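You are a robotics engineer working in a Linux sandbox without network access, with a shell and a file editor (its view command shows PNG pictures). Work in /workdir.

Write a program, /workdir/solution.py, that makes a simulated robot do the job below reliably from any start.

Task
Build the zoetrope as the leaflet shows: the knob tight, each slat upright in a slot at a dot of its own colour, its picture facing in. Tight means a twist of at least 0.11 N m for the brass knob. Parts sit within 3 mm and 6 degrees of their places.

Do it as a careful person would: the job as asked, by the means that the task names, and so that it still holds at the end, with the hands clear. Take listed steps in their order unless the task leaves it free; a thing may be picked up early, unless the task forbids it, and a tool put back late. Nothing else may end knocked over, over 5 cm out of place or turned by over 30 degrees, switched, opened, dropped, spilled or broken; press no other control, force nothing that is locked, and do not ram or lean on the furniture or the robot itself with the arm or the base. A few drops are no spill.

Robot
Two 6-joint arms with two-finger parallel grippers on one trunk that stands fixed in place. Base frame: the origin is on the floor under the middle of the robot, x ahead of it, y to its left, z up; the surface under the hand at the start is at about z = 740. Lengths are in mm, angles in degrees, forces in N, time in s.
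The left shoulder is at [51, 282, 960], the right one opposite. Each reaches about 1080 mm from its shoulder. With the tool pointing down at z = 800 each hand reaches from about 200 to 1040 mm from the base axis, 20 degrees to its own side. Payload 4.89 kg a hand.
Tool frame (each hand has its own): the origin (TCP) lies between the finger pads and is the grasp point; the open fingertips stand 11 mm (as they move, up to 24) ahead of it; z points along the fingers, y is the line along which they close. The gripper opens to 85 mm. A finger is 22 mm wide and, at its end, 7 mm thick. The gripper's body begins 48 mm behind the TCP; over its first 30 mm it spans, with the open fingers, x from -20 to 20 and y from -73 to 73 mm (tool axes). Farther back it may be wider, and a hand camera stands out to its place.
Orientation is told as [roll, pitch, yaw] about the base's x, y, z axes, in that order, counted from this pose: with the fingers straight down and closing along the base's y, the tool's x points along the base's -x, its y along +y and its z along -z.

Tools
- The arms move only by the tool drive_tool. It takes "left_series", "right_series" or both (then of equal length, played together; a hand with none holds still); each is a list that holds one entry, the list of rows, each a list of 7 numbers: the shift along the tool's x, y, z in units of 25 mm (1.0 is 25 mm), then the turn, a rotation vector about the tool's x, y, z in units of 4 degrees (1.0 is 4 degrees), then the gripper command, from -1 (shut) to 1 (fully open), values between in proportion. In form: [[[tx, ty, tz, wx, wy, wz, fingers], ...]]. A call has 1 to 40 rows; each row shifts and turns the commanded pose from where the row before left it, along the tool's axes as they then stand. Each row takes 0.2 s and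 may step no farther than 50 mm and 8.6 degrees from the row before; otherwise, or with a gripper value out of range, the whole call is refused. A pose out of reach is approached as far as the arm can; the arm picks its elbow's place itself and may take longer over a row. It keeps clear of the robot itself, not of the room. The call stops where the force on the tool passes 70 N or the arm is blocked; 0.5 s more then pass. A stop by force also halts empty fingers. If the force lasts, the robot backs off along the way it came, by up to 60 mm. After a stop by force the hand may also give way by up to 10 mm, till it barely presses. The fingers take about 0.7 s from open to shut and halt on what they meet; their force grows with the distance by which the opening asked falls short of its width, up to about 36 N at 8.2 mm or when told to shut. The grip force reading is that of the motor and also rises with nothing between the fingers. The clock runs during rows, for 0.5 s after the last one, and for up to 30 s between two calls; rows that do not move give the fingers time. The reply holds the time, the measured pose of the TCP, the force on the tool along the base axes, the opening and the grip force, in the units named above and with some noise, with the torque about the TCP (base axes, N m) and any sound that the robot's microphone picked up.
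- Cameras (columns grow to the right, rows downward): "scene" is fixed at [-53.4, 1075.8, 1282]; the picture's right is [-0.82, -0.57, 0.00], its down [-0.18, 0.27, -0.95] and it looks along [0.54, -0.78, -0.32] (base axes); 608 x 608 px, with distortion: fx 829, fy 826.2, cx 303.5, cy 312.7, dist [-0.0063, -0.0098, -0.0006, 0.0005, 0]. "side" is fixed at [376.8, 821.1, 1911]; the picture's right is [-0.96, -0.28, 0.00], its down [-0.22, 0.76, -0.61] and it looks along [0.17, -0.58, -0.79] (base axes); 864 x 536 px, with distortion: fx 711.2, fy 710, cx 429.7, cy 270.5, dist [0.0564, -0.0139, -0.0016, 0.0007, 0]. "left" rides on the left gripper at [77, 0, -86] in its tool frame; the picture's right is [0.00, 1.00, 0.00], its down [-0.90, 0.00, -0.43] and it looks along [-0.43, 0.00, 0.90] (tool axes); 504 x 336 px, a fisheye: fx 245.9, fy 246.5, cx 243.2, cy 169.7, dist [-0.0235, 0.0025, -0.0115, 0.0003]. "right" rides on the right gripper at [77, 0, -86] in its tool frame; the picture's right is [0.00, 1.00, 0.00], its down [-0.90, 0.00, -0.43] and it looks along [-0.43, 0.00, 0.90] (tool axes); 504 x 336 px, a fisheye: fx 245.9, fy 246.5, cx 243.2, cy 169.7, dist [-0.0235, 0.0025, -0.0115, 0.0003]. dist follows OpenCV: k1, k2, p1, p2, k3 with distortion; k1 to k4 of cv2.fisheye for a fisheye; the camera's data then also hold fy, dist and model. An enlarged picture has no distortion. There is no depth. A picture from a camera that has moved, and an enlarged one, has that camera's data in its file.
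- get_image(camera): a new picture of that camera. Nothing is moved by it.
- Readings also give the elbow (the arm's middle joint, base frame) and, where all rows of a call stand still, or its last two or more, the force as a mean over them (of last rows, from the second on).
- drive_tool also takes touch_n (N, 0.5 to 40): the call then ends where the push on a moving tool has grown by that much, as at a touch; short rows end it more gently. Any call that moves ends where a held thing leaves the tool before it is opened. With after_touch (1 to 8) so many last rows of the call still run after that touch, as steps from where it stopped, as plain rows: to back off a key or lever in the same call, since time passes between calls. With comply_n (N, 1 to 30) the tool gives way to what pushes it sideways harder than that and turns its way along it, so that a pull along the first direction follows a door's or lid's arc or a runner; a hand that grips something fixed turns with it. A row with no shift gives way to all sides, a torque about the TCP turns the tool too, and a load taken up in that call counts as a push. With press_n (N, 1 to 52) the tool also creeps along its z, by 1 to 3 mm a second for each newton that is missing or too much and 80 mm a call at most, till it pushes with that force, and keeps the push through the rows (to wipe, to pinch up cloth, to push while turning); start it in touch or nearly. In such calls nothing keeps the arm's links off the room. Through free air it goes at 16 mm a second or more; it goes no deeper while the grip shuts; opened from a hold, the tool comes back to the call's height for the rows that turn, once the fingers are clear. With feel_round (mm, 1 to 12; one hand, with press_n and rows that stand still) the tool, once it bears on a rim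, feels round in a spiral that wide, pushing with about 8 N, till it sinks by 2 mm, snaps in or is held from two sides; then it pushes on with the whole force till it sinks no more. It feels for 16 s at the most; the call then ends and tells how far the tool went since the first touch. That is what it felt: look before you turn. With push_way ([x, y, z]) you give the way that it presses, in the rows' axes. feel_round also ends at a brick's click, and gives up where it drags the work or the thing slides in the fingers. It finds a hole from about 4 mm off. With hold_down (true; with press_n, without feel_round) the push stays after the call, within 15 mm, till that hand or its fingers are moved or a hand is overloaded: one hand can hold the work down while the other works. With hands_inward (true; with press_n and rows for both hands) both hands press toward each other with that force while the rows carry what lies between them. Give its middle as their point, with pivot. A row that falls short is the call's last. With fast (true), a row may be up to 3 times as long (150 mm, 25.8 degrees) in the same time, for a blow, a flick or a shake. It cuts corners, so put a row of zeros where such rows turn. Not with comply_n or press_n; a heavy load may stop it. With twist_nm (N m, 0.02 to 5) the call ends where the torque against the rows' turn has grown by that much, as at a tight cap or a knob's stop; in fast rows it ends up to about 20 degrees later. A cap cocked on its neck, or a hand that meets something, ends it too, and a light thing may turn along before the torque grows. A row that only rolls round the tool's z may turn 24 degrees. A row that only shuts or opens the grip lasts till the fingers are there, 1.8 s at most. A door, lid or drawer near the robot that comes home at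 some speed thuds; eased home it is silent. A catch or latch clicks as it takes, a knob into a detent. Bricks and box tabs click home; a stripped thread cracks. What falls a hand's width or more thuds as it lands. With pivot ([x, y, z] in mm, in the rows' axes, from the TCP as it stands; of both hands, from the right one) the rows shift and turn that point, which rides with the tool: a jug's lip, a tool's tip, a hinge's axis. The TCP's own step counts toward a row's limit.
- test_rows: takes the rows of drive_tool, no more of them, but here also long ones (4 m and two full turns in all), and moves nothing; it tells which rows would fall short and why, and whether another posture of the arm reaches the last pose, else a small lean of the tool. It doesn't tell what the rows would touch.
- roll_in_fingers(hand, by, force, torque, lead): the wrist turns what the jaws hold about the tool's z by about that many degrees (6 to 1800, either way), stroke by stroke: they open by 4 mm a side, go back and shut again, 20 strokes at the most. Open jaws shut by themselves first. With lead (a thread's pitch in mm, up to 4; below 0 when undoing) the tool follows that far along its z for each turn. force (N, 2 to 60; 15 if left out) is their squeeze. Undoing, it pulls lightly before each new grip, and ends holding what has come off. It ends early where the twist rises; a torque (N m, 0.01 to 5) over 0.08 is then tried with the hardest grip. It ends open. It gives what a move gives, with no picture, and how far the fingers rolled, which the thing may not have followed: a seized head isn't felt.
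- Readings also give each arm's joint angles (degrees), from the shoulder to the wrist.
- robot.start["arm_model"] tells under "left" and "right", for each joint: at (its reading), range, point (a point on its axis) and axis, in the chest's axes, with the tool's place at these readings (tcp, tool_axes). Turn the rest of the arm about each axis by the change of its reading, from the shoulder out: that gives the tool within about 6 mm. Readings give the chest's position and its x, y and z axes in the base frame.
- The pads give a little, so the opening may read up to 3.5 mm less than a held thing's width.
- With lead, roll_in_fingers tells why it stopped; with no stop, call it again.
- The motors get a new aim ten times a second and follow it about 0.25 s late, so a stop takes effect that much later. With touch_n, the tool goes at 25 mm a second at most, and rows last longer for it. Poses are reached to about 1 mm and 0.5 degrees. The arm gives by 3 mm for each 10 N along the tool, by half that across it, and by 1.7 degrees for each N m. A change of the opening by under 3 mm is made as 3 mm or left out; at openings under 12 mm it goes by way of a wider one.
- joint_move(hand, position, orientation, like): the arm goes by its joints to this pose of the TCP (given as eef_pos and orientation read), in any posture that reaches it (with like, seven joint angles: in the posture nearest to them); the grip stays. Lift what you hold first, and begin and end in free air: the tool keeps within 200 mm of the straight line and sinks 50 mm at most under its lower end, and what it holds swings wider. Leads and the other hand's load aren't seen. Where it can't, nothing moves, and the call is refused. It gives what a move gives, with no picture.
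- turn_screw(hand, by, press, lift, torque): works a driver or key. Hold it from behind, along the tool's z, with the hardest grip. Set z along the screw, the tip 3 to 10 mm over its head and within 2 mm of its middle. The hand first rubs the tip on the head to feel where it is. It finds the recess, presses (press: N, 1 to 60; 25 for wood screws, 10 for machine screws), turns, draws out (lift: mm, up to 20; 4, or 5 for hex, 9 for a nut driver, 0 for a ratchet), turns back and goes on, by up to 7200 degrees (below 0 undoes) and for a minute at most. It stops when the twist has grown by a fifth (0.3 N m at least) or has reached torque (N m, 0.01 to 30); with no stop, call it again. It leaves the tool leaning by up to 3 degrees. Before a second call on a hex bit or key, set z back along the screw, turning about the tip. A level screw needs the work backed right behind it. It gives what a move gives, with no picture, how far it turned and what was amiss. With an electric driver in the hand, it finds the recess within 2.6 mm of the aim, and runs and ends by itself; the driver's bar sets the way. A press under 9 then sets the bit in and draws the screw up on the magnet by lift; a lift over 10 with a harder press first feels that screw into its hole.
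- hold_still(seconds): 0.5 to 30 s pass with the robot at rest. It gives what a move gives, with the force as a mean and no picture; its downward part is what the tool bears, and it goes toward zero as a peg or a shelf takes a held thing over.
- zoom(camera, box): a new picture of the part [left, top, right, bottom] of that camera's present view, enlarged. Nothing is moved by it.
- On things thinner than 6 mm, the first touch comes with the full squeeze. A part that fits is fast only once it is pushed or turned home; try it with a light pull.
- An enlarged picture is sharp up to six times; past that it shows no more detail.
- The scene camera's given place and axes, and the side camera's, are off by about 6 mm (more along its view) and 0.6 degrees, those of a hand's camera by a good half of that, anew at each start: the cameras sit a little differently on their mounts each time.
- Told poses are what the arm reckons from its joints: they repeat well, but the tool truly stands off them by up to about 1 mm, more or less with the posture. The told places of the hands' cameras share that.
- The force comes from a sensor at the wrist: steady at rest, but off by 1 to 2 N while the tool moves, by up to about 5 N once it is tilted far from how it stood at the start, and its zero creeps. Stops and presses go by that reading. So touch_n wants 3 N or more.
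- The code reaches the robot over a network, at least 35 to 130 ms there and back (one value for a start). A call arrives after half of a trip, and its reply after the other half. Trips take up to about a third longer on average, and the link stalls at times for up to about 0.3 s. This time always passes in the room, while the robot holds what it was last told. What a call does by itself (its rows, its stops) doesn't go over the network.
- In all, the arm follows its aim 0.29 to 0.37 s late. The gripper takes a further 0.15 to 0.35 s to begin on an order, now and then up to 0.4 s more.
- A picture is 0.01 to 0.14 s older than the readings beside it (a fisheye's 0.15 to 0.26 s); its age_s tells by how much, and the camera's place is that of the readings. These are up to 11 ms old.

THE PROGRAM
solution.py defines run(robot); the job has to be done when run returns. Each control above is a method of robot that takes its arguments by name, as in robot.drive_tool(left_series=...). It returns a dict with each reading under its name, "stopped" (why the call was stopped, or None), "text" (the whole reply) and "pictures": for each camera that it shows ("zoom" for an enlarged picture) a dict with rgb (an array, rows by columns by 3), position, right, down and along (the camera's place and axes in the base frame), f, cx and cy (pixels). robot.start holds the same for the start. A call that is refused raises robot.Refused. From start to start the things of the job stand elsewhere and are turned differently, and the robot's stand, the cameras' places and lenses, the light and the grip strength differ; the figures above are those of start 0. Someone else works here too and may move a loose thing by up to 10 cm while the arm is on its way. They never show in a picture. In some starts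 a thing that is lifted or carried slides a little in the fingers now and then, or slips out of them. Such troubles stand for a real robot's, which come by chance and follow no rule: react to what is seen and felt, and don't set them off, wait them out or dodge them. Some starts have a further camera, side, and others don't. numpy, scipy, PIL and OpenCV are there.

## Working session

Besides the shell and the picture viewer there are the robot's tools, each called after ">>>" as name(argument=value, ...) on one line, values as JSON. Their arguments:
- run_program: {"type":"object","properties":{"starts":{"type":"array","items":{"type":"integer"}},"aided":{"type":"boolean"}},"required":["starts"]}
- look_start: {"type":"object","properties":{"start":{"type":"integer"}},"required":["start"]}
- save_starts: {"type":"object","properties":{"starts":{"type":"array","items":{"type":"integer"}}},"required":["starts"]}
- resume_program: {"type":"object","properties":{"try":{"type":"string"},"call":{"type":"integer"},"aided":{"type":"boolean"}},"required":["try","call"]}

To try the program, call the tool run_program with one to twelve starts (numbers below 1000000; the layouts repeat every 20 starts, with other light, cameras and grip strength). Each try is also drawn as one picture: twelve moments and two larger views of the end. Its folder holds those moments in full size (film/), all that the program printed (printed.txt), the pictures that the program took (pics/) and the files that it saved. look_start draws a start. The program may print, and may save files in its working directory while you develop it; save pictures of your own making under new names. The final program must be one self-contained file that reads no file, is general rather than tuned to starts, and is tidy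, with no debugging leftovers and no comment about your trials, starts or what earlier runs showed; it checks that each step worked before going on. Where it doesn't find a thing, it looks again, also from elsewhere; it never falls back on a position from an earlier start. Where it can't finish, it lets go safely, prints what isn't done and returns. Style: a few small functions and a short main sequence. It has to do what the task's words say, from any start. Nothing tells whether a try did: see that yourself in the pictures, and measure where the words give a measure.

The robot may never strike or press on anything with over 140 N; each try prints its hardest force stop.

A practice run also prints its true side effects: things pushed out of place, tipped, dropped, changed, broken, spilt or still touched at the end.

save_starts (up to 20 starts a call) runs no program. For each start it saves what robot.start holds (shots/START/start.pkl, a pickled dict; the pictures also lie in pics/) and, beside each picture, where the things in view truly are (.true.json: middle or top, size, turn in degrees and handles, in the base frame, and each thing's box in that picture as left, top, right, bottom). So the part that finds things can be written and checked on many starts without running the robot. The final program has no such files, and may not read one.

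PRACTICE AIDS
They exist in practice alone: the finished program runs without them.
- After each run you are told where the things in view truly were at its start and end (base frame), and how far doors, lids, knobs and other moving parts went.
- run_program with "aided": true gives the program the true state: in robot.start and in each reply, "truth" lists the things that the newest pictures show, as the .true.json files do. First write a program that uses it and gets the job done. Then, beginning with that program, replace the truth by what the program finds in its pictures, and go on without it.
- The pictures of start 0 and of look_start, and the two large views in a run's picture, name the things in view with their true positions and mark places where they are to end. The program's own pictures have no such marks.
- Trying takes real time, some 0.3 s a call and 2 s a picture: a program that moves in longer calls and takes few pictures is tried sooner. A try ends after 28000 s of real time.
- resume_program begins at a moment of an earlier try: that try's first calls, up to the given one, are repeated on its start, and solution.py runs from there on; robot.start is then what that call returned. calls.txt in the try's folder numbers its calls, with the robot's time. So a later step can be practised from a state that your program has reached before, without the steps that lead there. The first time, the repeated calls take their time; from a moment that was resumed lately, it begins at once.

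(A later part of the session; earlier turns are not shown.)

View /tmp/m.png

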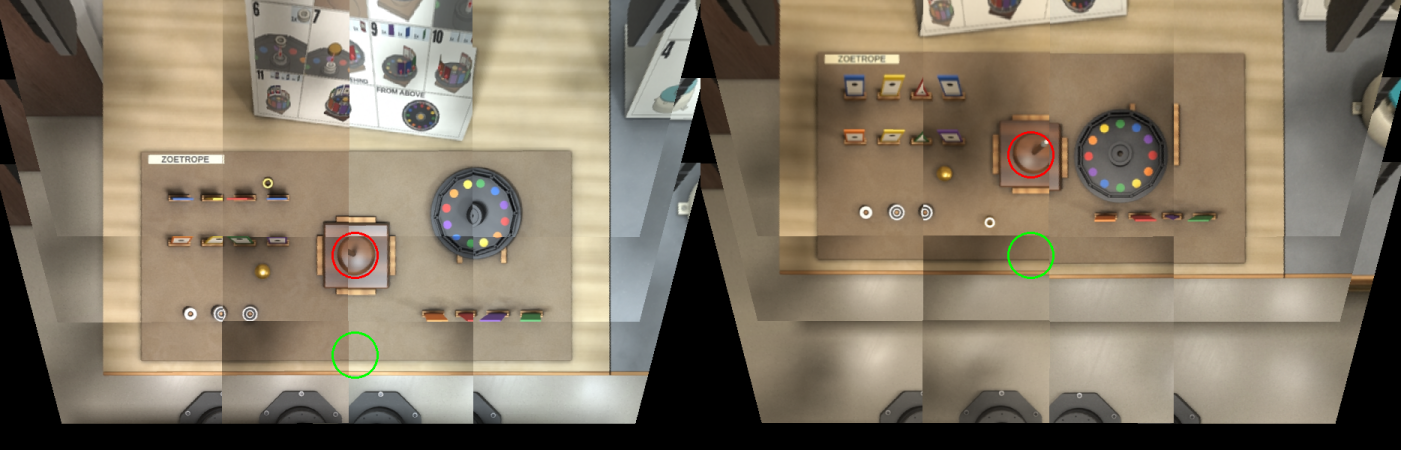

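```bash
cd /workdir && cat dev/src/10_core.py dev/src/20_parts.py
```

```text
"""Builds the zoetrope in the leaflet's order: collar, bearing, disc, bearing, washer, knob, twelve slats.

Everything is found with the two hand cameras, which are first calibrated on a ball bearing.
Lengths are in mm, angles in degrees, forces in N; places are in the base frame unless said otherwise.
"""
import itertools
from dataclasses import dataclass, replace

import cv2
import numpy as np
from scipy.ndimage import map_coordinates
from scipy.optimize import least_squares
from scipy.spatial.transform import Rotation

X, Y, Z = np.eye(3)
POINTING_DOWN = np.diag([-1.0, 1.0, -1.0])
MAT_GUESS = 749.0
TRAVEL_Z, STRIDE = 975.0, 45.0
WRIST_RANGE = 165.0
ARM_LENGTH, WRIST_OUT, WRIST_ASIDE, WRIST_TO_TCP = 817.0, 100.0, 134.0, 242.0


class Trouble(Exception):
    """A step did not work."""


class Slipped(Trouble):
    """A part has left the fingers."""


# ---------------------------------------------------------------- geometry

def turn(vector):
    """Rotation matrix of a rotation vector in degrees."""
    return Rotation.from_rotvec(np.asarray(vector, float), degrees=True).as_matrix()


def turn_of(matrix):
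    return Rotation.from_matrix(matrix).as_rotvec(degrees=True)


def tool(yaw=0.0, pitch=0.0, roll=0.0):
    """Tool axes for an orientation as the robot tells it."""
    return turn(yaw * Z) @ turn(pitch * Y) @ turn(roll * X) @ POINTING_DOWN


def wrap(angle, period=360.0):
    return (angle + period / 2) % period - period / 2


def bearing_of(vector):
    """Direction of a vector seen from above."""
    return np.degrees(np.arctan2(vector[1], vector[0]))


def yaw_of(axes):
    """Yaw of tool axes once their lean is taken out."""
    return bearing_of(-(swing(axes[:, 2], -Z) @ axes)[:, 0])


def swing(a, b):
    """The smallest rotation that takes direction a to direction b."""
    axis = np.cross(a, b)
    return turn(unit(axis) * np.degrees(np.arctan2(np.linalg.norm(axis), a @ b)))


def unit(vectors):
    return vectors / (np.linalg.norm(vectors, axis=-1, keepdims=True) + 1e-12)


def spokes(angles):
    """Level unit vectors at these angles."""
    angles = np.radians(angles)
    return np.stack([np.cos(angles), np.sin(angles), 0 * angles], -1)


def at_height(point, z):
    return np.array([point[0], point[1], z])


def apart(a, b):
    """Level distance between two places."""
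    return float(np.hypot(a[0] - b[0], a[1] - b[1]))


@dataclass
class Pose:
    place: np.ndarray
    axes: np.ndarray

    def __call__(self, points):
        """Points of this frame, in its parent frame."""
        return np.asarray(points, float) @ self.axes.T + self.place

    def __matmul__(self, other):
        return Pose(self(other.place), self.axes @ other.axes)

    def inverse(self):
        return Pose(-self.place @ self.axes, self.axes.T)

    def nudged(self, change):
        """Shifted by change[:3] and turned by change[3:], along and about its own axes."""
        return self @ Pose(np.asarray(change[:3], float), turn(change[3:]))

    def raised(self, by):
        return Pose(self.place + by * Z, self.axes)

    def at(self, height):
        return Pose(at_height(self.place, height), self.axes)

    @property
    def tilt(self):
        return float(np.degrees(np.arccos(np.clip(self.axes[2, 2], -1, 1))))


def upright(place, yaw=0.0):
    return Pose(np.asarray(place, float), turn(yaw * Z))


# ---------------------------------------------------------------- pictures

class Picture:
    """An enlarged (distortion-free) picture of a hand's camera."""

    def __init__(self, shot, hand):
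        self.rgb = shot["rgb"]
        self.focal = shot["f"]
        self.middle = np.array([shot["cx"], shot["cy"]])
        self.told = Pose(np.array(shot["position"]), np.stack([shot["right"], shot["down"], shot["along"]], 1))
        self.hand = hand
        self.tool = hand.pose
        self.gap = hand.gap
        self.fields = {}
        self.correct(hand.camera_error)

    def correct(self, camera_error):
        self.camera = self.told.nudged(camera_error)

    def pixels(self, points):
        local = (np.asarray(points, float) - self.camera.place) @ self.camera.axes
        return local[..., :2] / np.maximum(local[..., 2:], 1.0) * self.focal + self.middle

    def on_level(self, pixels, z):
        """Where the rays through these pixels reach the height z."""
        flat = (np.asarray(pixels, float) - self.middle) / self.focal
        rays = np.concatenate([flat, np.ones_like(flat[..., :1])], -1) @ self.camera.axes.T
        return self.camera.place + rays * (z - self.camera.place[2]) / np.minimum(rays[..., 2:], -1e-3)

    def scale(self, point):
        """Pixels per mm at this place."""
        return self.focal / max((point - self.camera.place) @ self.camera.axes[:, 2], 1.0)

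    def holds(self, points):
        pixels = self.pixels(points)
        return np.all((pixels > 2) & (pixels < np.array(self.rgb.shape[1::-1]) - 3), axis=-1)

    def colours(self, points):
        pixels = np.clip(np.rint(self.pixels(points)).astype(int), 0, np.array(self.rgb.shape[1::-1]) - 1)
        return cv2.blur(self.rgb, (3, 3))[pixels[..., 1], pixels[..., 0]].astype(np.float32)

    def falls(self, measure, shrink=1):
        """How fast and which way (as complex numbers) a measure of the colour falls, per pixel."""
        if (measure, shrink) not in self.fields:
            small = cv2.resize(self.rgb.astype(np.float32), None, fx=1 / shrink, fy=1 / shrink,
                               interpolation=cv2.INTER_AREA)
            down, right = np.gradient(cv2.GaussianBlur(measure(small), (0, 0), 1.0))
            self.fields[measure, shrink] = -(right + 1j * down).astype(np.complex64)
        return self.fields[measure, shrink]

    def directions(self, measure, shrink):
        """The same with every clear edge at strength 1, and an empty border."""
        if (measure, -shrink) not in self.fields:
            falls = self.falls(measure, shrink)
            self.fields[measure, -shrink] = np.pad(falls / np.hypot(np.abs(falls), 0.06), 1)
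        return self.fields[measure, -shrink]


# ---------------------------------------------------------------- hands

class Hand:
    """One arm: keeps track of its commanded pose (aim), moves it, and takes pictures."""

    def __init__(self, robot, side):
        self.robot, self.side = robot, side
        self.fingers = 1.0
        self.held = self.taken_at = None
        self.camera_error = np.zeros(6)
        self.read(robot.start)
        self.aim = self.pose
        self.lens = robot.start["pictures"][side]
        self.camera_mount = self.pose.inverse() @ Picture(self.lens, self).told
        self.shoulder = np.array(robot.start["arm_model"][side]["point"][0]) + robot.start["chest position"]

    def call(self, control, **arguments):
        try:
            return getattr(self.robot, control)(**arguments)
        except self.robot.Refused as refusal:
            raise Trouble(f"{control} was refused: {refusal}") from None

    def read(self, reply):
        roll, pitch, yaw = reply[self.side + "_orientation"]
        self.pose = Pose(np.array(reply[self.side + "_eef_pos"], float), tool(yaw, pitch, roll))
        self.gap = reply[self.side + "_finger_gap"]
        self.force = np.array(reply[self.side + "_force"])
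        self.torque = np.array(reply[self.side + "_wrist_torque"])
        self.stopped = reply["stopped"]
        self.text = reply["text"]
        note_reply(self, reply)  #dbg

    def heading(self, place):
        """The yaw at which the wrist is in the middle of its range."""
        out = (place - self.shoulder)[:2]
        aside = np.arcsin(min(WRIST_ASIDE / np.linalg.norm(out), 1.0))
        return bearing_of(out) + np.sign(self.shoulder[1]) * np.degrees(aside)

    def wrist(self, pose):
        return wrap(yaw_of(pose.axes) - self.heading(pose.place))

    def reaches(self, pose):
        """Whether the arm gets there with a little to spare."""
        joint = pose([0, 0, -WRIST_TO_TCP])
        ahead = spokes(self.heading(joint))
        link = unit(np.array([-pose.axes[2, 2], pose.axes[:, 2] @ ahead]))
        span = np.array([ahead, Z]) @ (joint - self.shoulder) - WRIST_OUT * link
        return 220 < np.linalg.norm(span) < ARM_LENGTH - 6 and abs(self.wrist(pose)) <= WRIST_RANGE

    def above(self, pose, height):
        """The pose raised to this height, or as near to it as the arm reaches."""
        return next(filter(self.reaches, map(pose.at, np.arange(height, pose.place[2], -5.0))), pose)

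    def drawn_in(self, pose):
        """The pose moved toward the shoulder until it is within reach."""
        inward = -spokes(bearing_of(pose.place - self.shoulder))
        return next(filter(self.reaches, (Pose(pose.place + by * inward, pose.axes) for by in range(0, 200, 2))), pose)

    def rows(self, poses, step=STRIDE):
        """Rows from the aim through these poses; turns go the way that the wrist allows."""
        rows, here = [], self.aim
        for goal in poses:
            start = here
            spin = self.heading(goal.place) + self.wrist(goal) - self.heading(start.place) - self.wrist(start)
            lean = turn_of((turn(spin * Z) @ start.axes).T @ goal.axes)
            slant = max(np.hypot(*start.axes[:2, 2]), np.hypot(*goal.axes[:2, 2]))
            sweep = WRIST_TO_TCP * np.radians(np.linalg.norm(lean) + abs(spin) * slant)
            count = int(np.ceil(max((np.linalg.norm(goal.place - start.place) + sweep) / step,
                                    (abs(spin) + np.linalg.norm(lean)) / 8.4, 1)))
            for share in np.arange(1, count + 1) / count:
                pose = Pose(start.place + share * (goal.place - start.place),
                            turn(share * spin * Z) @ start.axes @ turn(share * lean))
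                if share < 1 and sweep > STRIDE:
                    pose = self.drawn_in(pose)
                change = here.inverse() @ pose
                rows.append([*(change.place / 25).tolist(), *(turn_of(change.axes) / 4).tolist(), self.fingers])
                here = pose
        return rows

    def rest(self, count):
        return [[0.0] * 6 + [self.fingers]] * count

    def drive(self, rows, **options):
        for first in range(0, len(rows), 40):
            note_call(self, rows[first:first + 40], options)  #dbg
            self.read(self.call("drive_tool", **{self.side + "_series": [rows[first:first + 40]]}, **options))
            if self.stopped:
                break
        if self.held and self.gap < self.held.kind.width / 2:
            lost, self.held, self.aim = self.held, None, self.pose
            raise Slipped(f"the {lost.kind.name} slipped out of the fingers")

    def move(self, *poses, step=STRIDE):
        """Through free air."""
        self.drive(self.rows(poses, step) + self.rest(2))
        self.aim = poses[-1]
        miss = self.pose.inverse() @ self.aim
        if np.linalg.norm(miss.place) > 2.0 or np.linalg.norm(turn_of(miss.axes)) > 0.7 or self.stopped:
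            self.aim = self.pose
        if np.linalg.norm(miss.place) > 20.0 or np.linalg.norm(turn_of(miss.axes)) > 6.0 or self.stopped:
            raise Trouble(f"the {self.side} hand did not get to {np.round(poses[-1].place)}")

    def feel(self, goal, step, touch=5.0, **options):
        """Slowly toward the goal; tells whether it touched something on the way."""
        self.drive(self.rows([goal], step), touch_n=touch, **options)
        touched = bool(self.stopped)
        self.aim = self.pose if touched or options else goal
        return touched

    def rise(self, by, step=STRIDE):
        self.move(self.aim.raised(by), step=step)

    def back_off(self, by):
        """Straight up from a contact, which may have left the aim off the true pose."""
        self.aim = self.pose
        self.drive(self.rows([self.pose.raised(by)], 8) + self.rest(2))
        self.aim = self.pose

    def travel(self, goal):
        """Up, across above everything on the mat, and down to a pose in free air."""
        height = max(TRAVEL_Z, min(self.aim.place[2], goal.place[2]))
        self.move(self.above(self.aim, height), self.above(goal, height), goal)

    def park(self):
        pose = Pose(np.array([400.0, self.shoulder[1] * 1.25, 1080.0]), tool())
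        if np.linalg.norm(self.pose.place - pose.place) > 10:
            self.travel(pose)

    def grip(self, opening):
        self.fingers = float(np.clip(opening / 42.5 - 1, -1, 1))
        self.drive(self.rest(1))
        self.drive(self.rest(1))

    def zoom(self, box):
        width, height = self.lens["rgb"].shape[1::-1]
        left, top, right, bottom = np.clip(box, 0, [width, height] * 2).astype(int).tolist()
        if right - left < 20 or bottom - top < 20:
            raise Trouble("the camera does not face what it should look at")
        reply = self.call("zoom", camera=self.side, box=[left, top, right, bottom])
        note_truth(reply)  #dbg
        return keep(Picture(reply["pictures"]["zoom"], self))  #dbg
        return Picture(reply["pictures"]["zoom"], self)

    def look(self, place, radius):
        """An enlarged picture of a ball of this radius round the place."""
        local = (self.pose @ self.camera_mount).nudged(self.camera_error).inverse()(place)
        off_axis = np.arctan2(np.hypot(*local[:2]), local[2])
        pixel = unit(local[:2]) * off_axis * self.lens["f"] + [self.lens["cx"], self.lens["cy"]]
        half = max(np.arctan(radius / np.linalg.norm(local)) * self.lens["f"], 36)
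        return self.zoom([*(pixel - half), *(pixel + half)])

    def view(self, place, radius, offset, yaw=0.0, pitch=0.0):
        """Looks at a place from where it lies at this offset from the tool, at the nearest yaw within reach."""
        turns = (tool(yaw + change, pitch) for change in sorted(range(-180, 180, 15), key=abs))
        pose = next(filter(self.reaches, (Pose(place - axes @ offset, axes) for axes in turns)), None)
        if pose is None:
            raise Trouble(f"the {self.side} hand cannot look at {np.round(place)}")
        self.travel(pose)
        return self.look(place, radius)


def fingertips(gap):
    """How far the fingertips stand ahead of the TCP."""
    return np.interp(gap, [20, 30, 42, 55, 85], [24, 23.4, 22, 20, 11])


def gripper_clearance(pose, gap, points):
    """The least distance of these points from the gripper, which is taken as a few boxes."""
    half = gap / 2
    boxes = np.array([[-11, half, 0, 11, half + 7, 6], [-11, half, 6, 11, half + 14, 42],
                      [-16, 0, 42, 16, half + 37, 56], [-20, 0, 56, 20, half + 44, 72],
                      [-20, 0, 72, 20, 72, 104], [-56, 0, 104, 102, 46, 300]])
    local = pose.inverse()(points)
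    local = np.stack([local[:, 0], np.abs(local[:, 1]), fingertips(gap) - local[:, 2]], -1)[:, None]
    outside = np.maximum(boxes[:, :3] - local, local - boxes[:, 3:])
    return float(np.min(np.linalg.norm(np.maximum(outside, 0), axis=-1) + np.minimum(outside.max(-1), 0)))
# ---------------------------------------------------------------- the parts and what they look like

SLAT_COLOURS = {"red": (200, 45, 45), "orange": (235, 125, 35), "yellow": (225, 195, 40),
                "green": (50, 150, 70), "blue": (40, 95, 200), "purple": (125, 65, 180)}
MAT_COLOUR, BRASS_COLOUR = (150, 125, 100), (170, 125, 40)


def shares(rgb):
    """A colour without its brightness."""
    rgb = np.asarray(rgb, np.float32) + 4
    return rgb / rgb.sum(-1, keepdims=True)


def tint(colour):
    """A measure that is 0 on the mat and 1 on this colour, in light and shade alike."""
    way = shares(colour) - shares(MAT_COLOUR)
    return lambda rgb: shares(rgb) @ way / (way @ way)


def light(rgb):
    return np.sqrt(rgb.max(-1) / rgb.mean()) * 3


def dark(rgb):
    return -light(rgb)


def white(rgb):
    return np.sqrt(rgb.min(-1) / rgb.mean()) * 3


def hollow(rgb):
    return -white(rgb)


def reddish(rgb):
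    return shares(rgb) @ np.float32([12, -24, 12])


def turned_shape(*profile, at=(0, 0, 0)):
    """Points on circles, each given as (radius, height)."""
    return np.concatenate([radius * spokes(np.arange(0, 360, 5.0)) + z * Z + at for radius, z in profile])


def block(xs, ys, zs):
    return np.array(list(itertools.product(xs, ys, zs)), float)


@dataclass(eq=False)
class Kind:
    """A kind of part. Its frame has the origin under its middle and z upward; a slat's picture faces its x."""
    name: str
    patches: list            # (points, measure): the measure is higher inside the points' outline than round it
    body: np.ndarray         # points that the gripper has to keep clear of
    width: float             # between the fingers
    height: float
    tips: float = 0.0        # height of the fingertips over its foot when it is held
    stands: float = 0.0      # height of its foot over the mat
    yaws: tuple = (0.0,)     # turns worth trying when it is looked for
    leans: float = 0.0       # how far it may lean where it stands
    grain: float = 0.75      # size of the details by which it is looked for

    def middle(self, pose):
        return pose([0, 0, self.height / 2])

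    @property
    def radius(self):
        return max(np.linalg.norm(points - self.height / 2 * Z, axis=1).max() for points, _ in self.patches)


brassy = tint(BRASS_COLOUR)
DOT_RING, DOT_Z, SLOT_RING, SLOT_FLOOR, SLOT_MOUTH, DISC_RADIUS = 62.0, 4.3, 78.0, 5.0, 16.0, 91.0
DOTS = DOT_RING * spokes(np.arange(12) * 30.0) + DOT_Z * Z
SPINDLE_TOP, BOSS_TOP, THREAD_PITCH = 104.0, 26.0, 1.25
KNOB_SHAPE = turned_shape((14.7, 4.3), (14.7, 12.5), (12.5, 15.8), (9, 18.3), (4, 20))

BASE = Kind("base", [(block([-64, 64], [-64, 64], [10, 18]), reddish)],
            np.concatenate([block(np.arange(-64, 65, 8), np.arange(-64, 65, 8), [18]),
                            turned_shape((76, 10), (40, BOSS_TOP), (5, SPINDLE_TOP))]),
            128, 18, yaws=tuple(range(0, 90, 5)), grain=2.0)
SPINDLE = Kind("spindle", [(turned_shape((3.1, 0)), white)], turned_shape((5, 0)), 10, 0, stands=SPINDLE_TOP, grain=0.4)
COLLAR = Kind("collar", [(turned_shape((10, 0.6), (10, 17.4)), brassy)], turned_shape((10, 0), (10, 18)), 20, 18, tips=6)
BEARING = Kind("bearing", [(turned_shape((11.9, 9)), dark), (turned_shape((7.6, 9)), light)], turned_shape((15, 9)),
               30, 9, tips=-1.5, stands=7)
WASHER = Kind("washer", [(turned_shape((12, 0.5), (12, 8.5)), white), (turned_shape((5.3, 8.4)), hollow)],
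              turned_shape((12, 9)), 24, 9, tips=-1, stands=7)
KNOB = Kind("knob", [(KNOB_SHAPE, brassy)], KNOB_SHAPE, 29, 20.5, tips=2)
DISC = Kind("disc", [(turned_shape((8.4, 0), at=dot), light) for dot in DOTS],
            turned_shape((DISC_RADIUS, 5), (83, SLOT_MOUTH), (22, 30)),
            43.5, 30, tips=11, stands=7, yaws=tuple(np.arange(0, 30, 3.75)), leans=5, grain=2.0)
SLAT = Kind("slat", [(block([1.6], [-14, 14], [17, 65.5]), white)],
            np.concatenate([block([-1.5, 1.5], np.arange(-17, 18, 4.25), [40, 78]), block([-5, 5], np.arange(-22, 23, 4), [10])]),
            3, 78, tips=34, yaws=tuple(range(0, 360, 15)), leans=1.5)
SLAT_PLATE = block([-39, 39], [-17, 17], [0, 3])

# What goes on the spindle, in order, each with the height of its top over the mat once it is seated.
STACK = [(COLLAR, 44.0), (BEARING, 53.0), (DISC, 78.0), (BEARING, 83.0), (WASHER, 92.0)]


def fallen(kind, colour):
    """The kind as it lies after a fall: off its stand and perhaps leaning on something; a slat lies on a face."""
    if kind is not SLAT:
        return replace(kind, stands=0, leans=12)
    return Kind("slat", [(SLAT_PLATE, tint(SLAT_COLOURS[colour]))], SLAT_PLATE, 34, 3, tips=-4,
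                yaws=tuple(np.arange(0, 180, 7.5)), leans=12, grain=1.4)


def postures(kind, middle):
    """The ways in which a part may rest with its middle at this place; the collar may lie on its side."""
    turns = [turn(yaw * Z) for yaw in kind.yaws]
    if kind.name == COLLAR.name:
        turns += [turn(yaw * Z) @ turn(90 * Y) for yaw in range(0, 180, 20)]
    return [Pose(middle - axes[:, 2] * kind.height / 2, axes) for axes in turns]


def hue_misfit(colours):
    """How far each of these colours is in hue from each slat colour."""
    hues = [np.angle(np.asarray(rgb, float) @ np.exp(2j * np.pi * np.arange(3) / 3), deg=True)
            for rgb in (colours, list(SLAT_COLOURS.values()))]
    return np.abs(wrap(hues[0][..., None] - hues[1]))


def slat_colour(picture, pose):
    frame = picture.colours(pose(block([1.5], [-10, -5, 0, 5, 10], [70, 73])))
    return list(SLAT_COLOURS)[np.argmin(hue_misfit(np.median(frame, axis=0)))]


def slat_within(picture, kind, pose):
    """The frame of a slat that lies flat, in the frame in which it was found. Its top corners are cut off."""
    corners = kind.patches[0][1](picture.colours(pose(block([-38.2, 38.2], [-16.2, 16.2], [3]))))
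    rim, panel = (np.median(white(picture.colours(pose(block(xs, [-11, -5, 5, 11], [3]))))) for xs in ([-33, 33], [-16, 0, 16]))
    up, front = np.sign(corners[:2].sum() - corners[2:].sum()) * X, np.sign(panel - 1.15 * rim) * Z
    dbg("slat within", corners, rim, panel)  #dbg
    return Pose(1.5 * Z - 39 * up, np.stack([front, np.cross(up, front), up], 1))


def slots_of(picture, disc):
    """A slat's pose in each slot: red, orange, yellow, green, blue, purple and so on round the disc."""
    misfit = hue_misfit(picture.colours(disc(DOTS)))
    rounds = [(first + way * np.arange(12)) % 12 for first in range(6) for way in (1, -1)]
    order = min(rounds, key=lambda dots: misfit[dots, np.arange(12) % 6].sum())
    if np.median(misfit[order, np.arange(12) % 6]) > 20:
        raise Trouble("the colours of the disc's dots are unclear")
    return [disc @ upright(SLOT_RING * spokes(30.0 * dot) + SLOT_FLOOR * Z, 30.0 * dot + 180) for dot in order]


def filled_slots(picture, disc, slots):
    """The slots over which the picture shows the top of a slat of their colour."""
    mat = np.median(picture.colours(disc(turned_shape((DISC_RADIUS, SLOT_FLOOR + SLAT.height)))), axis=0)
    filled = set()
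    for index, (slot, rgb) in enumerate(zip(slots, itertools.cycle(SLAT_COLOURS.values()))):
        top = picture.colours(slot(block(range(-6, 10), range(-12, 13, 4), [SLAT.height])))
        share = np.mean((hue_misfit(top).argmin(1) == index % 6) & (tint(rgb)(top) > tint(rgb)(mat) + 0.3))
        if 0.04 < share < 0.22: dbg("DOUBTFUL slot", index, share)  #dbg
        if share > 0.1:
            filled.add(index)
    return filled
```

```bash
cd /workdir && cat dev/src/30_edges.py dev/src/40_bench.py
```

```text
# ---------------------------------------------------------------- fitting a part's outlines to pictures

def outline(picture, pose, points, count):
    """Points (in the part's frame) spread along the outline of a convex patch, with its outward normals in pixels."""
    pixels = picture.pixels(pose(points))
    hull = cv2.convexHull(pixels.astype(np.float32), returnPoints=False)[:, 0]
    hull = np.append(hull, hull[0])
    sides = np.diff(pixels[hull], axis=0)
    run = np.append(0, np.cumsum(np.linalg.norm(sides, axis=1)))
    along = np.interp((np.arange(count) + 0.5) / count * run[-1], run, np.arange(len(hull)))
    side = np.minimum(along.astype(int), len(sides) - 1)
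    share = (along - side)[:, None]
    return points[hull[side]] * (1 - share) + points[hull[side + 1]] * share, unit(sides[side] @ [[0, -1], [1, 0]])


def shows(picture, kind, pose):
    """A slat's panel shows only from the front."""
    return kind is not SLAT or unit(picture.camera.place - kind.middle(pose)) @ pose.axes[:, 0] > 0.15


def match(picture, kind, pose, radius):
    """Shifts the part, level and by up to radius, to where its outlines agree best: (agreement up to 1, pose)."""
    middle = kind.middle(pose)
    shrink = max(1, int(picture.scale(middle) * kind.grain + 0.3))
    half = int(np.ceil(radius * picture.scale(middle) / shrink))
    window = np.arange(-half, half + 1)
    count = max(40 // len(kind.patches), 8)
    score = 0.0
    for points, measure in kind.patches:
        local, normals = outline(picture, pose, points, count)
        field = picture.directions(measure, shrink)
        at = np.rint((picture.pixels(pose(local)) + 0.5) / shrink + 0.5).astype(int)
        rows = np.clip(at[:, 1, None, None] + window[:, None], 0, field.shape[0] - 1)
        columns = np.clip(at[:, 0, None, None] + window, 0, field.shape[1] - 1)
        score = score + (field[rows, columns] * (normals @ [1, -1j])[:, None, None].astype(np.complex64)).real.mean(0)
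    row, column = np.unravel_index(np.argmax(score), score.shape)
    shifted = picture.on_level(picture.pixels(middle) + window[[column, row]] * shrink, middle[2])
    return score[row, column] / len(kind.patches), Pose(pose.place + shifted - middle, pose.axes)


@dataclass
class Edges:
    """Where a picture shows the edges that belong to points of a part."""
    picture: Picture
    points: np.ndarray
    normals: np.ndarray
    pixels: np.ndarray
    clear: np.ndarray

    def misses(self, pose):
        return np.sum((self.picture.pixels(pose(self.points)) - self.pixels) * self.normals, axis=1)

    def quality(self, pose):
        """The share of the outline that has an edge where it should."""
        allowed = max(0.45 * self.picture.scale(pose.place), 1.2)
        return float(np.mean(self.clear & (np.abs(self.misses(pose)) < allowed)))


def find_edges(picture, kind, pose, reach):
    """Looks across the outlines, up to reach (mm) either way, for the steepest fall of each patch's measure."""
    scale = picture.scale(kind.middle(pose))
    steps = np.arange(-1.0, 1.01, 0.05) * max(reach * scale, 2.0)
    found = []
    for points, measure in kind.patches:
        local, normals = outline(picture, pose, points, max(160 // len(kind.patches), 24))
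        at = picture.pixels(pose(local))
        lines = at[:, None] + steps[:, None] * normals[:, None]
        slopes = map_coordinates(picture.falls(measure), [lines[..., 1], lines[..., 0]], order=1)
        fall = (slopes * (normals @ [1, -1j])[:, None]).real
        peak = np.maximum(fall - 0.7 * fall.max(1, keepdims=True), 0)
        peak *= np.abs(steps - steps[fall.argmax(1), None]) < 3
        offset = peak @ steps / (peak.sum(1) + 1e-9)
        clear = (fall.max(1) > 0.025) & (np.abs(offset) < 0.85 * steps[-1])
        found.append((local, normals, at + offset[:, None] * normals, clear))
    return Edges(picture, *map(np.concatenate, zip(*found)))


def solve(edges, pose, frame, freedom, camera_freedom=0.0):
    """The pose that lays the outlines on the edges, and the camera's error if that is left free.

    freedom tells how far the pose may be off: along and about the axes of frame.
    """
    spread = np.concatenate([freedom, camera_freedom * np.array([3, 3, 3, 0.35, 0.35, 0.35]), [0.5]])
    free = np.flatnonzero(spread)
    in_frame = frame.inverse() @ pose

    def apply(values):
        change = np.zeros(13)
        change[free] = values * spread[free]
        if camera_freedom:
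            for seen in edges:
                seen.picture.correct(change[6:12])
        return frame.nudged(change[:6]) @ in_frame, change[6:12], change[12]

    def misses(values):
        moved, _, swell = apply(values)
        gaps = np.concatenate([(seen.misses(moved) + swell)[seen.clear] for seen in edges])
        return np.concatenate([0.6 * gaps / (1 + gaps ** 2 / 1.5) ** (0.2 if camera_freedom else 0.4), values])

    return apply(least_squares(misses, np.zeros(len(free)), max_nfev=40).x)[:2]


def fit(pictures, kind, guess, freedom, frame=None):
    """Refines a pose that is within about 2 mm: (pose, its quality in the worst picture, edges)."""
    pose = guess
    for reach in (2.5 * kind.grain + 0.3, 1.3 * kind.grain + 0.2, 0.8):
        edges = [find_edges(picture, kind, pose, reach) for picture in pictures]
        pose = solve(edges, guess, frame or upright(kind.middle(guess)), freedom)[0]
    note_fit(pictures, kind, pose, edges)  #dbg
    return pose, min(seen.quality(pose) for seen in edges), edges


def spot(picture, kind, guesses, radius, height_freedom=0.0):
    """Finds a part in one picture, near the best of these guesses: (pose, quality, edges)."""
    matches = sorted((match(picture, kind, guess, radius) for guess in guesses if shows(picture, kind, guess)),
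                     key=lambda found: -found[0])
    if not matches:
        raise Trouble(f"the {kind.name} does not face the camera")
    fits = [fit([picture], kind, pose, [3, 3, height_freedom, kind.leans, kind.leans, 8]) for _, pose in matches[:3]]
    return max(fits, key=lambda found: found[1])


def search(pictures, kind, floors):
    """Likely places of such parts on floors of these heights, the best first: (agreement, pose, picture)."""
    found = []
    grid = block(np.arange(280, 1050, 56), np.arange(-720, 620, 56), np.add(floors, kind.stands + kind.height / 2))
    for picture in pictures:
        for middle in grid[picture.holds(grid)]:
            tries = [match(picture, kind, pose, 29) for pose in postures(kind, middle) if shows(picture, kind, pose)]
            if tries:
                found.append((*max(tries, key=lambda one: one[0]), picture))
        picture.fields.clear()
    distinct = []
    for one in sorted(found, key=lambda one: -one[0]):
        if one[0] > 0.5 and all(apart(one[1].place, other[1].place) > max(kind.radius, 22) for other in distinct):
            distinct.append(one)
    return distinct
# ---------------------------------------------------------------- finding things

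OVERHEAD, ASLANT = np.array([77.0, 0, 160]), np.array([-45.0, 0, 160])
FROM_HIGH_UP = np.array([-70.0, 0, 270])
RING_VIEWS = [(ASLANT, 45, 0), (ASLANT, -45, 0), (ASLANT, 110, 0), (ASLANT, -110, 0)]
SLAT_VIEWS = [(ASLANT, 30, 0), (ASLANT, -30, 0), (ASLANT, 0, -10)]
CALIBRATION_VIEWS = [((77, 0, 160), 0, 0), ((77, 0, 160), 80, 0), ((77, 0, 160), 160, 0), ((77, 0, 160), -80, 0),
                     ((77, 0, 290), -40, 0), ((77, 0, 160), 0, -30), ((0, 0, 190), 120, 25), ((30, 70, 160), 0, 0),
                     ((0, 0, 170), -70, -25)]
KIT = {BASE: 1, DISC: 1, SLAT: 12, BEARING: 2, WASHER: 1, KNOB: 1, COLLAR: 1}


@dataclass(eq=False)
class Part:
    kind: Kind
    pose: Pose
    colour: str = ""

    def __str__(self):
        return f"{self.colour} {self.kind.name}".strip()


class Bench:
    """The two hands and what they have seen."""

    def __init__(self, robot):
        self.left, self.right = Hand(robot, "left"), Hand(robot, "right")
        self.mat = MAT_GUESS
        self.loose = dict(KIT)    # how many parts of each kind are still to be fitted
        self.parts = []           # where they were seen
        self.strays = []          # places where a missing part may have come to lie
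        self.fixtures = []        # points of the base and of empty holders
        self.spindle = None       # its tip
        self.slots = None
        self.filled = set()
        self.surveys = 0

    def other(self, hand):
        return self.right if hand is self.left else self.left

    def use(self, hand):
        """Gives this hand the room."""
        self.other(hand).park()
        return hand

    def nearer(self, place):
        return self.left if place[1] > self.spindle[1] else self.right

    def photograph(self):
        """Pictures of the whole table, each time from other places."""
        shift, pictures = [(0, 0), (-45, 55), (25, -60)][self.surveys % 3], []
        self.surveys += 1
        for hand, columns in ((self.left, (330, 80)), (self.right, (-420, -170))):
            self.use(hand).grip(85)
            for y, xs in zip(columns, ((450, 620, 790), (790, 620, 450))):
                for x in xs:
                    hand.travel(hand.drawn_in(Pose(np.array([x + shift[0], y + shift[1], 1080.0]), tool())))
                    pictures.append(hand.zoom([125, 25, 361, 215]))
        return pictures

    def survey(self, pictures):
        self.parts = []
        for kind, count in self.loose.items():
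            found = [Part(kind, pose, slat_colour(picture, pose) if kind is SLAT else "")
                     for _, pose, picture in (search(pictures, kind, [self.mat]) if count else [])
                     if not self.covered(picture, kind.middle(pose))]
            self.parts += found[:count]
        dbg("survey", *[f"\n     {p} {np.round(p.pose.place)} {p.pose.tilt:.0f}" for p in self.parts])  #dbg

    def covered(self, picture, place):
        """Whether the picture shows another part, or the zoetrope itself, at this place."""
        solids = [part.pose(part.kind.body) for part in self.parts if part.kind is not SLAT] + self.fixtures[:1]
        if not self.loose[DISC]:
            solids.append(turned_shape((DISC_RADIUS, -55), (SLOT_RING + 3, 28), at=self.spindle))
        pixel = tuple(picture.pixels(place))
        return any(cv2.pointPolygonTest(cv2.convexHull(picture.pixels(points).astype(np.float32)), pixel, False) > 0
                   for points in solids)

    def known(self, kind, colour=""):
        """The likeliest place of such a part. If none is left, looks the table over again, also for a fallen one."""
        def candidates():
            return [part for part in self.parts + self.strays if (part.kind.name, part.colour) == (kind.name, colour)]

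        if not candidates():
            pictures = self.photograph()
            self.survey(pictures)
            if self.spindle is not None:
                stray = fallen(kind, colour)
                self.strays = [Part(stray, pose, colour)
                               for _, pose, _ in search(pictures, stray, self.mat + np.array([-5, 22, 52]))
                               if apart(stray.middle(pose), self.spindle) > 22][:3]
                dbg("strays", *[f"\n     {p} {np.round(p.pose.place)} {p.pose.tilt:.0f}" for p in self.strays])  #dbg
        if not candidates():
            raise Trouble(f"no {Part(kind, None, colour)} is in sight")
        return candidates()[0]

    def forget(self, part):
        self.parts, self.strays = ([other for other in parts if other is not part] for parts in (self.parts, self.strays))

    def obstacles(self, part):
        solids = self.fixtures + [other.pose(other.kind.body) for other in self.parts if other is not part]
        if not self.loose[DISC]:
            solids.append(upright(at_height(self.spindle, self.mat + STACK[2][1] - DISC.height))(DISC.body))
        return np.concatenate(solids + [self.slots[index](SLAT.body) for index in self.filled])


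def viewing_yaw(part):
    return bearing_of(-part.pose.axes[:, 0]) if part.kind is SLAT else 0.0


def confirm(hand, part):
    """Checks from a safe height that the part is what and where it was thought to be."""
    kind, middle = part.kind, part.kind.middle(part.pose)
    picture = hand.view(middle, kind.radius + 32, FROM_HIGH_UP, viewing_yaw(part))
    part.pose, quality, _ = spot(picture, kind, postures(kind, middle), 22, height_freedom=6)
    dbg("confirm", part, part.pose.place, quality)  #dbg
    return quality > 0.6 and (kind is not SLAT or slat_colour(picture, part.pose) == part.colour)


def measure(hand, part, calibrate):
    """Makes the part's pose exact from several views; can work out how the camera sits on the hand as well."""
    kind, pictures, edges = part.kind, [], []
    views = CALIBRATION_VIEWS if calibrate else SLAT_VIEWS if kind is SLAT else RING_VIEWS
    for offset, yaw, pitch in views:
        picture = hand.view(kind.middle(part.pose), kind.radius + 16, offset, viewing_yaw(part) + yaw, pitch)
        _, quality, seen = spot(picture, kind, [part.pose], 14, height_freedom=4)
        if quality > 0.6:
            pictures.append(picture)
            edges += seen
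        if len(pictures) == 2 and not calibrate:
            break
    if len(pictures) < max(len(views) - 2, 2):
        return False
    frame, freedom = upright(kind.middle(part.pose)), [10, 10, 10, kind.leans, kind.leans, 5]
    for _ in range(2):
        pose, camera_error = solve(edges, part.pose, frame, freedom, float(calibrate))
        edges = [find_edges(picture, kind, pose, 0.8) for picture in pictures]
    qualities = [seen.quality(pose) for seen in edges]
    dbg("measure", part, pose.place, "tilt", pose.tilt, "yaw", bearing_of(pose.axes[:, 0]), np.array(qualities), camera_error)  #dbg
    if min(qualities) < 0.55:
        return False
    part.pose = pose
    if calibrate:
        hand.camera_error = camera_error
    return True


def examine(bench, hand, part, calibrate=False):
    """Finds the part's exact pose; a part that is not there stays forgotten."""
    bench.forget(part)
    if not (confirm(hand, part) and measure(hand, part, calibrate)):
        raise Trouble(f"the {part} is not where it was seen")
    if part.kind is SLAT and abs(part.pose.place[2] - bench.mat) < 3:
        part.pose = part.pose.at(bench.mat)
    bench.parts.insert(0, part)


def find_base(bench):
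    base = bench.known(BASE)
    bench.forget(base)
    bench.loose[BASE] = 0
    bench.fixtures = [base.pose(BASE.body)]
    bench.spindle = base.pose([0, 0, SPINDLE_TOP])


def calibrate_on(bench, hand, kind):
    """Works out how this hand's camera sits; a bearing on its peg tells the height of the mat as well."""
    part = bench.known(kind)
    examine(bench, bench.use(hand), part, calibrate=True)
    if kind is BEARING:
        bench.mat = part.pose.place[2] - BEARING.stands
        bench.spindle[2] = bench.mat + SPINDLE_TOP


def find_spindle(bench, hand):
    """The tip of the spindle as this hand's camera sees it from straight above."""
    for yaw in (0, 60, -60):
        picture = hand.view(bench.spindle, 18, OVERHEAD - 50 * Z, yaw)
        pose, quality, _ = spot(picture, SPINDLE, [upright(bench.spindle)], 9)
        dbg("spindle", hand.side, pose.place, quality)  #dbg
        if quality > 0.7:
            bench.spindle = pose.place
            return
    raise Trouble("the tip of the spindle is not in sight")


def look_at_disc(bench, hand):
    """Finds the slots of the disc on the spindle, in the same order each time, and which of them are filled."""
    middle = at_height(bench.spindle, bench.mat + STACK[2][1] - DISC.height / 2)
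    picture = hand.view(middle + 25 * Z, 118, (55, 0, 190))
    _, guess = max((match(picture, DISC, pose, 6) for pose in postures(DISC, middle)), key=lambda one: one[0])
    disc, quality, _ = fit([picture], DISC, guess, [3, 3, 0.3, 0, 0, 3])
    dbg("disc", hand.side, disc.place, bearing_of(disc.axes[:, 0]), quality)  #dbg
    if quality < 0.6:
        raise Trouble("the disc's dots are not in sight")
    slots, last = slots_of(picture, disc.at(guess.place[2])), bench.slots
    if last and apart(slots[0].place, last[0].place) > apart(slots[6].place, last[0].place):
        slots = slots[6:] + slots[:6]
    bench.slots, bench.filled = slots, filled_slots(picture, disc, slots)
    bench.loose[SLAT] = len(slots) - len(bench.filled)
    dbg("filled", sorted(bench.filled))  #dbg
```

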